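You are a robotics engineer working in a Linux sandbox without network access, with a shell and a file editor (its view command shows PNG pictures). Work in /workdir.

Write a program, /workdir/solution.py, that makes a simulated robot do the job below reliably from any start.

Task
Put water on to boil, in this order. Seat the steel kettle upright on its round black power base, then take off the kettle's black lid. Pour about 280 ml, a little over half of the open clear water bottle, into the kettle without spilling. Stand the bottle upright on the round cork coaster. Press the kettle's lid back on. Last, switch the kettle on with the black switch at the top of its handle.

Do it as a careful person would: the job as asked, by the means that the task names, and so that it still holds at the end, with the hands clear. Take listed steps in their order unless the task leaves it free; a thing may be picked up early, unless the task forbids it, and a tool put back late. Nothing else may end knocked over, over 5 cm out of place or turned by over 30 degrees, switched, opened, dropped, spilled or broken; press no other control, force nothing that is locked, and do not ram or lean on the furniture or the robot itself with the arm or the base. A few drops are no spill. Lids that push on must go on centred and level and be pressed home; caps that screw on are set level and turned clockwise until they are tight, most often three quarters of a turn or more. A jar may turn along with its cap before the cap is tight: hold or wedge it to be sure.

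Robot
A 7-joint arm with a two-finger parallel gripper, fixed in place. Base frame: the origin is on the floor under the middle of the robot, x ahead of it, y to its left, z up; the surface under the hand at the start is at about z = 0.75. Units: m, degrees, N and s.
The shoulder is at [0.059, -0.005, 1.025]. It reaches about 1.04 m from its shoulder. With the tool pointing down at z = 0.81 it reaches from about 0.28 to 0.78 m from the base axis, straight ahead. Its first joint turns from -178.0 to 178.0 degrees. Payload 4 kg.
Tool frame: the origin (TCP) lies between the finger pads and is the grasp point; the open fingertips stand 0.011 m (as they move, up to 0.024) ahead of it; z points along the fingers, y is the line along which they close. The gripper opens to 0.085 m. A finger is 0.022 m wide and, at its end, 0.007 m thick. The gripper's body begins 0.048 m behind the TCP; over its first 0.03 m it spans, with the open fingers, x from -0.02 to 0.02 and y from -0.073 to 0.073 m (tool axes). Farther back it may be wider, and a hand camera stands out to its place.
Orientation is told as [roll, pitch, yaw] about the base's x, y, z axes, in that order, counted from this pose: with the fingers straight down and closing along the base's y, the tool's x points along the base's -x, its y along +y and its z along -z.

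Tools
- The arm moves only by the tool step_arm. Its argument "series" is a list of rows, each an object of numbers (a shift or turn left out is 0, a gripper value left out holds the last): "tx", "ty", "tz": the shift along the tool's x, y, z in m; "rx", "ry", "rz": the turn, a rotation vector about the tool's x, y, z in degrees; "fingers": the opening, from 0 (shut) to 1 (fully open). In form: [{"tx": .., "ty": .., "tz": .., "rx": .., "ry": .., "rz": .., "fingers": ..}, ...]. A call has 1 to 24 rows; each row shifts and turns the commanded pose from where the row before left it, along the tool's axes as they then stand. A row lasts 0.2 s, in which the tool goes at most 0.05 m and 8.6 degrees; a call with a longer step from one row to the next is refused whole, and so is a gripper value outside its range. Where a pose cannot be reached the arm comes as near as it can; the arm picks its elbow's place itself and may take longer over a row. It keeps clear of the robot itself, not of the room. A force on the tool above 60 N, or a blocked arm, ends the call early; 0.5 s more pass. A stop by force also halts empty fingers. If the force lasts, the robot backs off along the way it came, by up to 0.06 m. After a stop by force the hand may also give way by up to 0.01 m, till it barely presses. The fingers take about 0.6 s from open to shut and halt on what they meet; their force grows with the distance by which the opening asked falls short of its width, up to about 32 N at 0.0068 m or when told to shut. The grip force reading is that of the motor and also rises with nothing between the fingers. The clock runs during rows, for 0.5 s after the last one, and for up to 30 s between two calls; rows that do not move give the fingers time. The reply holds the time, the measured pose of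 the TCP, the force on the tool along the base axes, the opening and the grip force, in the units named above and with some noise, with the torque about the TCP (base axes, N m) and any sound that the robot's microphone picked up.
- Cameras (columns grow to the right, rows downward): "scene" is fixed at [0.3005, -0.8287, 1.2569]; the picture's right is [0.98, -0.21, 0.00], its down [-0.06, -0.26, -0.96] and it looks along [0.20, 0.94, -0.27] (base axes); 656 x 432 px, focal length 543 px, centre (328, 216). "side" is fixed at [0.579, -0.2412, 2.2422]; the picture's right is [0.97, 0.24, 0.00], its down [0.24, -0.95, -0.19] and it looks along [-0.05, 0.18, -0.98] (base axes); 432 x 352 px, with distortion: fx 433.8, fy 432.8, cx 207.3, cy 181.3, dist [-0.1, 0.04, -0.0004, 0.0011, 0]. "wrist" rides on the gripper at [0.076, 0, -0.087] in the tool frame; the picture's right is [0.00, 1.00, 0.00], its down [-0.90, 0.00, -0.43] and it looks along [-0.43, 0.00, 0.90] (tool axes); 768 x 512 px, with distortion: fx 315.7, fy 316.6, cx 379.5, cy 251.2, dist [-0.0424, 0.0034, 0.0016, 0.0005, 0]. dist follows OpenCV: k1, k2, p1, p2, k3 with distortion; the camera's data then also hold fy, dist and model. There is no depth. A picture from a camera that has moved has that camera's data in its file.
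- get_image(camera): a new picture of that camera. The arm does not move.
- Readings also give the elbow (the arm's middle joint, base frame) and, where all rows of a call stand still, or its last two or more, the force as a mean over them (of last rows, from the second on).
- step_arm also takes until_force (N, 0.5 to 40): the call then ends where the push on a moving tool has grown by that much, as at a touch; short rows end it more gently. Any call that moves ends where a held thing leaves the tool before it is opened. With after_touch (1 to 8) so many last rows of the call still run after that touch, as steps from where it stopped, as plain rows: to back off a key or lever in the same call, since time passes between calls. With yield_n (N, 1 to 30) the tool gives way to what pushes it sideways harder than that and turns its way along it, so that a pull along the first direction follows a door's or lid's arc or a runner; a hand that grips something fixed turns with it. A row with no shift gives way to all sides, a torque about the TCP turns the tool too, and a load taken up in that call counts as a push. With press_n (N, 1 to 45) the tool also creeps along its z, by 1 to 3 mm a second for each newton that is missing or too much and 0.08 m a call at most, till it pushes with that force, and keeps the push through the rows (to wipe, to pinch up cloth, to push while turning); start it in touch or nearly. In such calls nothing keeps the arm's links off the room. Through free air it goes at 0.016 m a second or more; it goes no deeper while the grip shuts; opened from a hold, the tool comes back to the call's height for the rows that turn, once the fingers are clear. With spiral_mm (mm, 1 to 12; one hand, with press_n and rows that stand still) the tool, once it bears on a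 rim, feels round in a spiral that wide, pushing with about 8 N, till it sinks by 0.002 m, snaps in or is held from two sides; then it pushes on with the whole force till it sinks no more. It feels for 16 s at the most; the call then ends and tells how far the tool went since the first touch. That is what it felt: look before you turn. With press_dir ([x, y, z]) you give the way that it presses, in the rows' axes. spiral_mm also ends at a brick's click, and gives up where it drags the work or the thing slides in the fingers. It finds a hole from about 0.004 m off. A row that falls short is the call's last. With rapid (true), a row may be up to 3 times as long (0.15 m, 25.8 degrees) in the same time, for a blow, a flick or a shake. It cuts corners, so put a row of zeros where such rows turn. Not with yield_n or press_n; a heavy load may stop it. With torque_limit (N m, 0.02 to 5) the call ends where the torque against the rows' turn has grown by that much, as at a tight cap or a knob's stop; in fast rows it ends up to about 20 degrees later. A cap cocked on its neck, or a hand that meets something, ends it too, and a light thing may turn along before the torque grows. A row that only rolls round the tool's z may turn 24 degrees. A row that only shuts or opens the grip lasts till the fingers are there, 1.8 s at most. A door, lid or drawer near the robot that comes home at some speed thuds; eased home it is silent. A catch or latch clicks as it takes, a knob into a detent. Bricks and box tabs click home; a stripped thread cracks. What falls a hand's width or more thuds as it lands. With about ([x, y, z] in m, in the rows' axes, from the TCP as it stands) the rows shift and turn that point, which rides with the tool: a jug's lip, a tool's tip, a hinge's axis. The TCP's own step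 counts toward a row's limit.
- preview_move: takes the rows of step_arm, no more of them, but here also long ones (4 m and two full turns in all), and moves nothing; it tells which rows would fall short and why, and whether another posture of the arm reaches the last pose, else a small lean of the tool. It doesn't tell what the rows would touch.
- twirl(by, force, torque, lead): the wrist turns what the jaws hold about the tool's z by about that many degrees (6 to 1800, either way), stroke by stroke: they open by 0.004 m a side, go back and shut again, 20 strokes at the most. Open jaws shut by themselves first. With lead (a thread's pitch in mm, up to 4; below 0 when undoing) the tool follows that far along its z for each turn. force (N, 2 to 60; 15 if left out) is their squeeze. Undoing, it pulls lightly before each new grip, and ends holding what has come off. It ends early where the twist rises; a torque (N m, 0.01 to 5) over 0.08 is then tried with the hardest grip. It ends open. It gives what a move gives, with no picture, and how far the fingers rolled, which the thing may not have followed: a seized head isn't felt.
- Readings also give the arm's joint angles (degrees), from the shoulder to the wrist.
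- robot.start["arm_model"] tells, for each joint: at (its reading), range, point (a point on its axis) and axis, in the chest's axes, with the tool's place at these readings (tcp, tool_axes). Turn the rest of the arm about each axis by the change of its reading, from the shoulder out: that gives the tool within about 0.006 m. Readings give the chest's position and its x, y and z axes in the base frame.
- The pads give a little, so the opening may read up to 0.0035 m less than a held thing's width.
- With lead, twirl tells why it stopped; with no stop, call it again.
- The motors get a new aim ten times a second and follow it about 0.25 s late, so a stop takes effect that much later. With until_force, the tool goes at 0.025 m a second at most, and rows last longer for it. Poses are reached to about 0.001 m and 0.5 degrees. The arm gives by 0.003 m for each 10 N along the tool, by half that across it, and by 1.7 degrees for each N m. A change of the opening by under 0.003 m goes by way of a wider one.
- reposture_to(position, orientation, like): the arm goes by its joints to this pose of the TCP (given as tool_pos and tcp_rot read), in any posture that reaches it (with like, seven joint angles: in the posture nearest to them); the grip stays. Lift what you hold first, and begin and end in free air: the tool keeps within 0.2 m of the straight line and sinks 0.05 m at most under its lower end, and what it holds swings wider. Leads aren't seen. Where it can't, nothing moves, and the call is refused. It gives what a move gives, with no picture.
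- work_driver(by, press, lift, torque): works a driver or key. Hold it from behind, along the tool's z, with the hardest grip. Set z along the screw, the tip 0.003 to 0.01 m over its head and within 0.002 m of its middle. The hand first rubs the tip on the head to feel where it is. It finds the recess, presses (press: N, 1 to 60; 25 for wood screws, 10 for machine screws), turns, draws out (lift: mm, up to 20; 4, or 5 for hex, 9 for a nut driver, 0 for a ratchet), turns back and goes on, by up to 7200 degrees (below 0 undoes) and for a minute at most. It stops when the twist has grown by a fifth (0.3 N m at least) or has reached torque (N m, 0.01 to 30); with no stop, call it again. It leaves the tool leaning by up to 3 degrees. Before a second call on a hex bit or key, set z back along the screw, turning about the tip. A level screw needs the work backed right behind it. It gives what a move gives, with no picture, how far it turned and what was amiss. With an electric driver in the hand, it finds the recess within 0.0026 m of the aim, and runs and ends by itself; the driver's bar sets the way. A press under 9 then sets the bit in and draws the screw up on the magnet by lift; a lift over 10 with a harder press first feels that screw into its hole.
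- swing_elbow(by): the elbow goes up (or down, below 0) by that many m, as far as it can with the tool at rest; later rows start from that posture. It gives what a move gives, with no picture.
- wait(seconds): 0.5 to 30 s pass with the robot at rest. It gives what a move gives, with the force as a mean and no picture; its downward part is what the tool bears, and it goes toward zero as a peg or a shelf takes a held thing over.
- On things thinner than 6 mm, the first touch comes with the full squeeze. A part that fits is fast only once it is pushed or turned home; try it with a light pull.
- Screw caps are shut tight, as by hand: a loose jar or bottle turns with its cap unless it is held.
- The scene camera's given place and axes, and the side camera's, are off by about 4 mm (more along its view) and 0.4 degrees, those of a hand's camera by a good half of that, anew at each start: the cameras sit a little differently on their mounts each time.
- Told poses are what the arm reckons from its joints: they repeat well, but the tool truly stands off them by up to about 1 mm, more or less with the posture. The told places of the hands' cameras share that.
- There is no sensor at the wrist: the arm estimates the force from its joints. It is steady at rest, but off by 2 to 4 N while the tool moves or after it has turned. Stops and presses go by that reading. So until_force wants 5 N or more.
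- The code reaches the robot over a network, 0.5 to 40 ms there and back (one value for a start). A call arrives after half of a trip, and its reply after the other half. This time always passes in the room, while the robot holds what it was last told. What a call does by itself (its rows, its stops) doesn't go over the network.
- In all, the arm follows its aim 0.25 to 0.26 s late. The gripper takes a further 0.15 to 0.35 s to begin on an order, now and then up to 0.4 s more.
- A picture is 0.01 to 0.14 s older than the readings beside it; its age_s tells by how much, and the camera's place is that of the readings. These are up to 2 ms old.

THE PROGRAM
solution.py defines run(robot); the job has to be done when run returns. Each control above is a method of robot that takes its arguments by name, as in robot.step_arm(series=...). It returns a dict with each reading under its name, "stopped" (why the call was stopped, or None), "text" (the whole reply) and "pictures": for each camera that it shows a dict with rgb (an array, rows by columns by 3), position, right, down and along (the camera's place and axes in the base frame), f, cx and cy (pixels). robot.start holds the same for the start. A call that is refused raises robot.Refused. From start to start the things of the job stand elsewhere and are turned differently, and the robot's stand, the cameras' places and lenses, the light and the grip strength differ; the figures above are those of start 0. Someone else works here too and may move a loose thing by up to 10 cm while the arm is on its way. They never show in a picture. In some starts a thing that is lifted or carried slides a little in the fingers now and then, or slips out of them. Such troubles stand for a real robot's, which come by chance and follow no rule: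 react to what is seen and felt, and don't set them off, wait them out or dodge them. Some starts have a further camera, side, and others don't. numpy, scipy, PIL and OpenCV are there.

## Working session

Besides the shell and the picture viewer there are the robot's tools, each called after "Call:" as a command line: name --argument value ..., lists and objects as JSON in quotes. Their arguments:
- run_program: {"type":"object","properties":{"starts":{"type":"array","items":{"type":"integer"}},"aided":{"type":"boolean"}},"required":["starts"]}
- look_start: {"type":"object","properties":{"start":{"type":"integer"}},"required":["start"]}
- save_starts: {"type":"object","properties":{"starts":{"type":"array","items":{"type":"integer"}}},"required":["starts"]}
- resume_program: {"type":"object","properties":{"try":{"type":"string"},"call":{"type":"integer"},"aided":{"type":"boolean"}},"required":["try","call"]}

Start 0 reads:
t: 0.0
tool_pos: [0.3659, -0.0869, 1.1618]
tcp_rot: [0.0, 0.0, 0.0]
wrist_force: [0.0, 0.0, 0.0]
torque: [0.0, 0.0, 0.0]
gripper_width: 0.0851
finger_force: 0.1
joint angles: [-8.3, 0.4, 7.8, 84.9, 0.0, 94.7, -163.9]
elbow: [0.0631, -0.006, 1.4461]
chest position: [0.0, -0.0, 1.0249]
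chest axes: [[1.0, -0.0002, 0.0], [0.0002, 1.0, 0.0], [0.0, 0.0, 1.0]]
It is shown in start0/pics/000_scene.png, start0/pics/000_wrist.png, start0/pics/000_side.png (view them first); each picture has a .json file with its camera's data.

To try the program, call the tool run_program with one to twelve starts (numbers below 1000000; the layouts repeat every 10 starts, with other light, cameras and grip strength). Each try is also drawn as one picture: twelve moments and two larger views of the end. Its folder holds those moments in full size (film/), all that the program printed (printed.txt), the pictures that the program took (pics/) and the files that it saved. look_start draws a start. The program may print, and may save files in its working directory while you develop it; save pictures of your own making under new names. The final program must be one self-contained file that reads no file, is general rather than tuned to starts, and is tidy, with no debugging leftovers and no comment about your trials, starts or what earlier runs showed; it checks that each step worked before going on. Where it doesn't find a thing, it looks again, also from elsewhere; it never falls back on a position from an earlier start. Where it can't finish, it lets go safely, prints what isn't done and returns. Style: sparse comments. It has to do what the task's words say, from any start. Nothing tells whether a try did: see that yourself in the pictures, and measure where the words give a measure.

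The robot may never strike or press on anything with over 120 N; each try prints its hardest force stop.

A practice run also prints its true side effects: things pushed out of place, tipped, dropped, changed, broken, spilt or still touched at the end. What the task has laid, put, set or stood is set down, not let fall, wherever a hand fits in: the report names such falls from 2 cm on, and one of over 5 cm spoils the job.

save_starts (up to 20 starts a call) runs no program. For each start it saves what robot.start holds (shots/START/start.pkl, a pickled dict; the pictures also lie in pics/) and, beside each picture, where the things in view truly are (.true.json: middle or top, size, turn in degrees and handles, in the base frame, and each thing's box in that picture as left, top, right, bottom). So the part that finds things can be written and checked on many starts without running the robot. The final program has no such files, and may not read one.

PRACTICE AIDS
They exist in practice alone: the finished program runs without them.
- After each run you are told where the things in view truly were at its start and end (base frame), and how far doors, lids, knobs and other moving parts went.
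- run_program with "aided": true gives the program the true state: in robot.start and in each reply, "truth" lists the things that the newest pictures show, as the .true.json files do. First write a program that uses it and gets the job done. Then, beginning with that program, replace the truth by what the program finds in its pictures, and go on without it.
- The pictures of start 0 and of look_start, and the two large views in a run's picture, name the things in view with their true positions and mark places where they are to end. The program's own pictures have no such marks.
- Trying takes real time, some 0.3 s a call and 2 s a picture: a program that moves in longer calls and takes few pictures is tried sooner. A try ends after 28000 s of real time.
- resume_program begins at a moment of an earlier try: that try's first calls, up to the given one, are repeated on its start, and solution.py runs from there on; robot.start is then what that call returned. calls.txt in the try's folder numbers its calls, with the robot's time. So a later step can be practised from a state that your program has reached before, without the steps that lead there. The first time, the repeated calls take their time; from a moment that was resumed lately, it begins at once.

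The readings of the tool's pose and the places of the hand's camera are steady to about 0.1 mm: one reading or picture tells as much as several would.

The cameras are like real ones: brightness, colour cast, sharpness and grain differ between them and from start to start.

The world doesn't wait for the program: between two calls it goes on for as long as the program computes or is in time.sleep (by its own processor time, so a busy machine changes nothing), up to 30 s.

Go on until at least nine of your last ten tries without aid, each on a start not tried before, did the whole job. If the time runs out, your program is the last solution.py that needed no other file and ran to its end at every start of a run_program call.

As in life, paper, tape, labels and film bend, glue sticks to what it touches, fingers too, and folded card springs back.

```bash
cd /workdir; ls -laR . | head -50; cat start0/pics/*.json; nproc; free -g; python3 -c "import sys,cv2,scipy,numpy;print(sys.version,cv2.__version__,scipy.__version__,numpy.__version__)"; pip list 2>/dev/null
```

```text
.:
total 16
drwxr-xr-x  4 agent agent 4096 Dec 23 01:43 .
drwxr-xr-x 22 root  root  4096 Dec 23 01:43 ..
drwxr-xr-x  2 agent agent 4096 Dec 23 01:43 pics
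drwxr-xr-x  3 agent agent 4096 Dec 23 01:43 start0

./pics:
total 8
drwxr-xr-x 2 agent agent 4096 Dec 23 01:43 .
drwxr-xr-x 4 agent agent 4096 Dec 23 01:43 ..

./start0:
total 12
drwxr-xr-x 3 agent agent 4096 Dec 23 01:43 .
drwxr-xr-x 4 agent agent 4096 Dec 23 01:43 ..
drwxr-xr-x 2 agent agent 4096 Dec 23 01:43 pics

./start0/pics:
total 1048
drwxr-xr-x 2 agent agent   4096 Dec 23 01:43 .
drwxr-xr-x 3 agent agent   4096 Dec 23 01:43 ..
-rw-r--r-- 1 agent agent    198 Jan  1  1970 000_scene.json
-rw-r--r-- 1 agent agent 324264 Jan  1  1970 000_scene.png
-rw-r--r-- 1 agent agent    268 Jan  1  1970 000_side.json
-rw-r--r-- 1 agent agent 203823 Jan  1  1970 000_side.png
-rw-r--r-- 1 agent agent    276 Jan  1  1970 000_wrist.json
-rw-r--r-- 1 agent agent 518309 Jan  1  1970 000_wrist.png
{"position": [0.3005, -0.8287, 1.2569], "right": [0.9774, -0.2112, 0.0], "down": [-0.0562, -0.2599, -0.964], "along": [0.2036, 0.9422, -0.2659], "f": 543.3, "cx": 328.0, "cy": 216.0, "age_s": 0.031}{"position": [0.579, -0.2412, 2.2422], "right": [0.97, 0.243, 0.0], "down": [0.2386, -0.9527, -0.1883], "along": [-0.0458, 0.1827, -0.9821], "f": 433.8, "cx": 207.3, "cy": 181.3, "fy": 432.8, "dist": [-0.1, 0.04, -0.0004, 0.0011, 0], "model": "radial", "age_s": 0.027}{"position": [0.2905, -0.0867, 1.2494], "right": [0.0012, 1.0, -0.0011], "down": [0.9022, -0.0006, 0.4314], "along": [0.4314, -0.0015, -0.9022], "f": 315.7, "cx": 379.5, "cy": 251.2, "fy": 316.6, "dist": [-0.0424, 0.0034, 0.0016, 0.0005, 0], "model": "radial", "age_s": 0.036}2
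               total        used        free      shared  buff/cache   available
Mem:               3           0           3           0           0           3
Swap:              0           0           0
3.13.15 (main, Aug  5 2026, 12:25:43) [GCC 15.3.0] 4.12.0 1.16.1 2.3.5
```

View /workdir/start0/pics/000_scene.png

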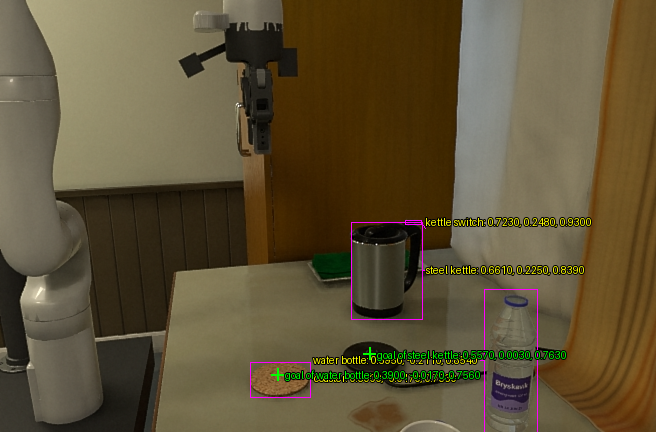

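View /workdir/start0/pics/000_wrist.png

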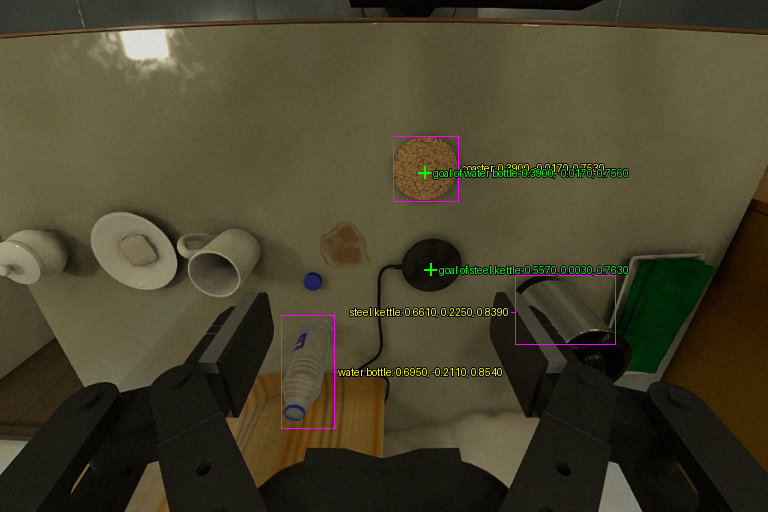

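View /workdir/start0/pics/000_side.png

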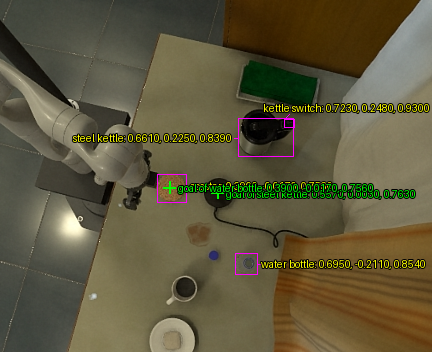

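Call:
save_starts --starts '[0,1,2,3,4,5,6,7,8,9,10,11,12,13,14,15,16,17,18,19]'

```text
shots/0: start.pkl, pics/000_scene.true.json, pics/000_wrist.true.json, pics/000_side.true.json
shots/1: start.pkl, pics/000_scene.true.json, pics/000_wrist.true.json, pics/000_side.true.json
shots/2: start.pkl, pics/000_scene.true.json, pics/000_wrist.true.json, pics/000_side.true.json
shots/3: start.pkl, pics/000_scene.true.json, pics/000_wrist.true.json, pics/000_side.true.json
shots/4: start.pkl, pics/000_scene.true.json, pics/000_wrist.true.json, pics/000_side.true.json
shots/5: start.pkl, pics/000_scene.true.json, pics/000_wrist.true.json, pics/000_side.true.json
shots/6: start.pkl, pics/000_scene.true.json, pics/000_wrist.true.json, pics/000_side.true.json
shots/7: start.pkl, pics/000_scene.true.json, pics/000_wrist.true.json, pics/000_side.true.json
shots/8: start.pkl, pics/000_scene.true.json, pics/000_wrist.true.json, pics/000_side.true.json
shots/9: start.pkl, pics/000_scene.true.json, pics/000_wrist.true.json, pics/000_side.true.json
shots/10: start.pkl, pics/000_scene.true.json, pics/000_wrist.true.json, pics/000_side.true.json
shots/11: start.pkl, pics/000_scene.true.json, pics/000_wrist.true.json, pics/000_side.true.json
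shots/12: start.pkl, pics/000_scene.true.json, pics/000_wrist.true.json, pics/000_side.true.json
shots/13: start.pkl, pics/000_scene.true.json, pics/000_wrist.true.json, pics/000_side.true.json
shots/14: start.pkl, pics/000_scene.true.json, pics/000_wrist.true.json, pics/000_side.true.json
shots/15: start.pkl, pics/000_scene.true.json, pics/000_wrist.true.json, pics/000_side.true.json
shots/16: start.pkl, pics/000_scene.true.json, pics/000_wrist.true.json, pics/000_side.true.json
shots/17: start.pkl, pics/000_scene.true.json, pics/000_wrist.true.json, pics/000_side.true.json
shots/18: start.pkl, pics/000_scene.true.json, pics/000_wrist.true.json, pics/000_side.true.json
shots/19: start.pkl, pics/000_scene.true.json, pics/000_wrist.true.json, pics/000_side.true.json
```

```bash
cd /workdir; ls shots/0/pics; for c in scene wrist side; do cat shots/0/pics/000_$c.true.json; echo; done; python3 -c "
import pickle
d=pickle.load(open('shots/0/start.pkl','rb'))
for k,v in d.items():
    if k!='pictures': print(k,repr(v))
for k,v in d['pictures'].items(): print(k,{a:(b if a!='rgb' else b.shape) for a,b in v.items()})
"
```

```text
000_scene.json
000_scene.png
000_scene.true.json
000_side.json
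000_side.png
000_side.true.json
000_wrist.json
000_wrist.png
000_wrist.true.json
{"time_s": 0.0, "things": [{"name": "steel kettle", "centre": [0.661, 0.225, 0.839], "size": [0.168, 0.113, 0.179], "yaw": 20.0, "tilt": 0, "foot_top_z": [0.75, 0.928], "handles": [[0.729, 0.25, 0.855]], "box": [351, 222, 422, 319]}, {"name": "kettle base", "top": [0.557, 0.003, 0.763], "size": [0.02, 0.02], "yaw": -155.0}, {"name": "water bottle", "centre": [0.695, -0.211, 0.854], "size": [0.061, 0.058, 0.209], "yaw": -24.0, "tilt": 0, "foot_top_z": [0.75, 0.959], "box": [484, 289, 537, 432]}, {"name": "coaster", "top": [0.39, -0.017, 0.756], "size": [0.08, 0.08], "yaw": 99.0}, {"name": "kettle switch", "centre": [0.723, 0.248, 0.93], "handles": [[0.732, 0.251, 0.931]], "moves": "turns", "axis": [-0.34, 0.94, 0.0], "pivot": [0.709, 0.243, 0.929], "now": 0.0, "shut_open": [0.0, 14.0], "box": [405, 220, 421, 224]}, {"name": "coaster", "centre": [0.39, -0.017, 0.753], "size": [0.1, 0.1, 0.006], "yaw": 99.0, "tilt": 0, "foot_top_z": [0.75, 0.756], "box": [250, 362, 310, 397]}]}
{"time_s": 0.0, "things": [{"name": "steel kettle", "centre": [0.661, 0.225, 0.839], "size": [0.168, 0.113, 0.179], "yaw": 20.0, "tilt": 0, "foot_top_z": [0.75, 0.928], "handles": [[0.729, 0.25, 0.855]], "box": [515, 275, 615, 344]}, {"name": "kettle base", "top": [0.557, 0.003, 0.763], "size": [0.02, 0.02], "yaw": -155.0}, {"name": "water bottle", "centre": [0.695, -0.211, 0.854], "size": [0.061, 0.058, 0.209], "yaw": -24.0, "tilt": 0, "foot_top_z": [0.75, 0.959], "box": [281, 315, 334, 428]}, {"name": "coaster", "top": [0.39, -0.017, 0.756], "size": [0.08, 0.08], "yaw": 99.0}, {"name": "kettle switch", "centre": [0.723, 0.248, 0.93], "handles": [[0.732, 0.251, 0.931]], "moves": "turns", "axis": [-0.34, 0.94, 0.0], "pivot":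 [0.709, 0.243, 0.929], "now": 0.0, "shut_open": [0.0, 14.0]}, {"name": "coaster", "centre": [0.39, -0.017, 0.753], "size": [0.1, 0.1, 0.006], "yaw": 99.0, "tilt": 0, "foot_top_z": [0.75, 0.756], "box": [393, 136, 458, 201]}]}
{"time_s": 0.0, "things": [{"name": "steel kettle", "centre": [0.661, 0.225, 0.839], "size": [0.168, 0.113, 0.179], "yaw": 20.0, "tilt": 0, "foot_top_z": [0.75, 0.928], "handles": [[0.729, 0.25, 0.855]], "box": [238, 118, 293, 156]}, {"name": "kettle base", "top": [0.557, 0.003, 0.763], "size": [0.02, 0.02], "yaw": -155.0}, {"name": "water bottle", "centre": [0.695, -0.211, 0.854], "size": [0.061, 0.058, 0.209], "yaw": -24.0, "tilt": 0, "foot_top_z": [0.75, 0.959], "box": [235, 253, 257, 274]}, {"name": "coaster", "top": [0.39, -0.017, 0.756], "size": [0.08, 0.08], "yaw": 99.0}, {"name": "kettle switch", "centre": [0.723, 0.248, 0.93], "handles": [[0.732, 0.251, 0.931]], "moves": "turns", "axis": [-0.34, 0.94, 0.0], "pivot": [0.709, 0.243, 0.929], "now": 0.0, "shut_open": [0.0, 14.0], "box": [284, 119, 294, 127]}, {"name": "coaster", "centre": [0.39, -0.017, 0.753], "size": [0.1, 0.1, 0.006], "yaw": 99.0, "tilt": 0, "foot_top_z": [0.75, 0.756], "box": [157, 174, 186, 202]}]}
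stopped None
text 't: 0.0\ntool_pos: [0.3659, -0.0869, 1.1618]\ntcp_rot: [0.0, 0.0, 0.0]\nwrist_force: [0.0, 0.0, 0.0]\ntorque: [0.0, 0.0, 0.0]\ngripper_width: 0.0851\nfinger_force: 0.1\njoint angles: [-8.3, 0.4, 7.8, 84.9, 0.0, 94.7, -163.9]\nelbow: [0.0631, -0.006, 1.4461]\nchest position: [0.0, -0.0, 1.0249]\nchest axes: [[1.0, -0.0002, 0.0], [0.0002, 1.0, 0.0], [0.0, 0.0, 1.0]]'
t 0.0
tool_pos [0.3659, -0.0869, 1.1618]
tcp_rot [0.0, 0.0, 0.0]
wrist_force [0.0, 0.0, 0.0]
torque [0.0, 0.0, 0.0]
gripper_width 0.0851
finger_force 0.1
joint angles [-8.3, 0.4, 7.8, 84.9, 0.0, 94.7, -163.9]
elbow [0.0631, -0.006, 1.4461]
chest position [0.0, -0.0, 1.0249]
chest axes [[1.0, -0.0002, 0.0], [0.0002, 1.0, 0.0], [0.0, 0.0, 1.0]]
arm_model {'at': [-8.35, 0.43, 7.82, 84.86, -0.04, 94.69, -163.87], 'range': [[-175.0, 175.0], [-126.0, 126.0], [-175.0, 175.0], [2.0, 145.0], [-175.0, 175.0], [-117.0, 117.0], [-175.0, 175.0]], 'point': [[0.06, 0.0, -0.1284], [0.0592, -0.0053, 0.0], [0.0599, -0.0119, 0.2104], [0.0632, -0.006, 0.4207], [0.2645, -0.0577, 0.4378], [0.3659, -0.0869, 0.4465], [0.366, -0.0868, 0.2791]], 'axis': [[0.0, 0.0, 1.0], [0.1451, 0.9894, 0.0], [-0.0074, 0.0011, -1.0], [0.2785, 0.9604, -0.001], [-0.9572, 0.2775, -0.0821], [0.2784, 0.9605, -0.0003], [-0.0002, 0.0004, 1.0]], 'slides': [False, False, False, False, False, False, False], 'tcp': [0.3661, -0.0868, 0.137], 'tool_axes': [[-1.0, 0.0006, -0.0002], [0.0006, 1.0, -0.0004], [0.0002, -0.0004, -1.0]]}
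scene {'position': array([ 0.3005, -0.8287,  1.2569]), 'right': array([ 0.9774, -0.2112,  0.    ]), 'down': array([-0.0562, -0.2599, -0.964 ]), 'along': array([ 0.2036,  0.9422, -0.2659]), 'f': 543.3, 'cx': 328.0, 'cy': 216.0, 'age_s': 0.031, 'rgb': (432, 656, 3)}
wrist {'position': array([ 0.2905, -0.0867,  1.2494]), 'right': array([ 0.0012,  1.    , -0.0011]), 'down': array([ 9.022e-01, -6.000e-04,  4.314e-01]), 'along': array([ 0.4314, -0.0015, -0.9022]), 'f': 315.7, 'cx': 379.5, 'cy': 251.2, 'fy': 316.6, 'dist': array([-0.0424,  0.0034,  0.0016,  0.0005,  0.    ]), 'model': 'radial', 'age_s': 0.036, 'rgb': (512, 768, 3)}
side {'position': array([ 0.579 , -0.2412,  2.2422]), 'right': array([0.97 , 0.243, 0.   ]), 'down': array([ 0.2386, -0.9527, -0.1883]), 'along': array([-0.0458,  0.1827, -0.9821]), 'f': 433.8, 'cx': 207.3, 'cy': 181.3, 'fy': 432.8, 'dist': array([-0.1   ,  0.04  , -0.0004,  0.0011,  0.    ]), 'model': 'radial', 'age_s': 0.027, 'rgb': (352, 432, 3)}
```

```bash
cd /workdir; mkdir -p v; cat > mont.py <<'E'
import sys,cv2,numpy as np
def mont(files,out,cols,scale=1.0,labels=None):
    ims=[cv2.imread(f) if isinstance(f,str) else f for f in files]
    ims=[cv2.resize(i,None,fx=scale,fy=scale,interpolation=cv2.INTER_AREA if scale<1 else cv2.INTER_CUBIC) for i in ims]
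    h=max(i.shape[0] for i in ims);w=max(i.shape[1] for i in ims)
    rows=(len(ims)+cols-1)//cols
    M=np.zeros((rows*h,cols*w,3),np.uint8)
    for k,i in enumerate(ims):
        r,c=divmod(k,cols);M[r*h:r*h+i.shape[0],c*w:c*w+i.shape[1]]=i
        if labels: cv2.putText(M,str(labels[k]),(c*w+4,r*h+16),0,0.55,(0,255,255),1)
    cv2.imwrite(out,M)
E
python3 -c "
from mont import *
for c in ['scene','wrist','side']:
    mont([f'shots/{i}/pics/000_{c}.png' for i in range(10)],f'v/{c}.png',3 if c!='side' else 4,{'scene':0.95,'wrist':0.85,'side':1}[c],list(range(10)))
"
```

```text
(no output)
```

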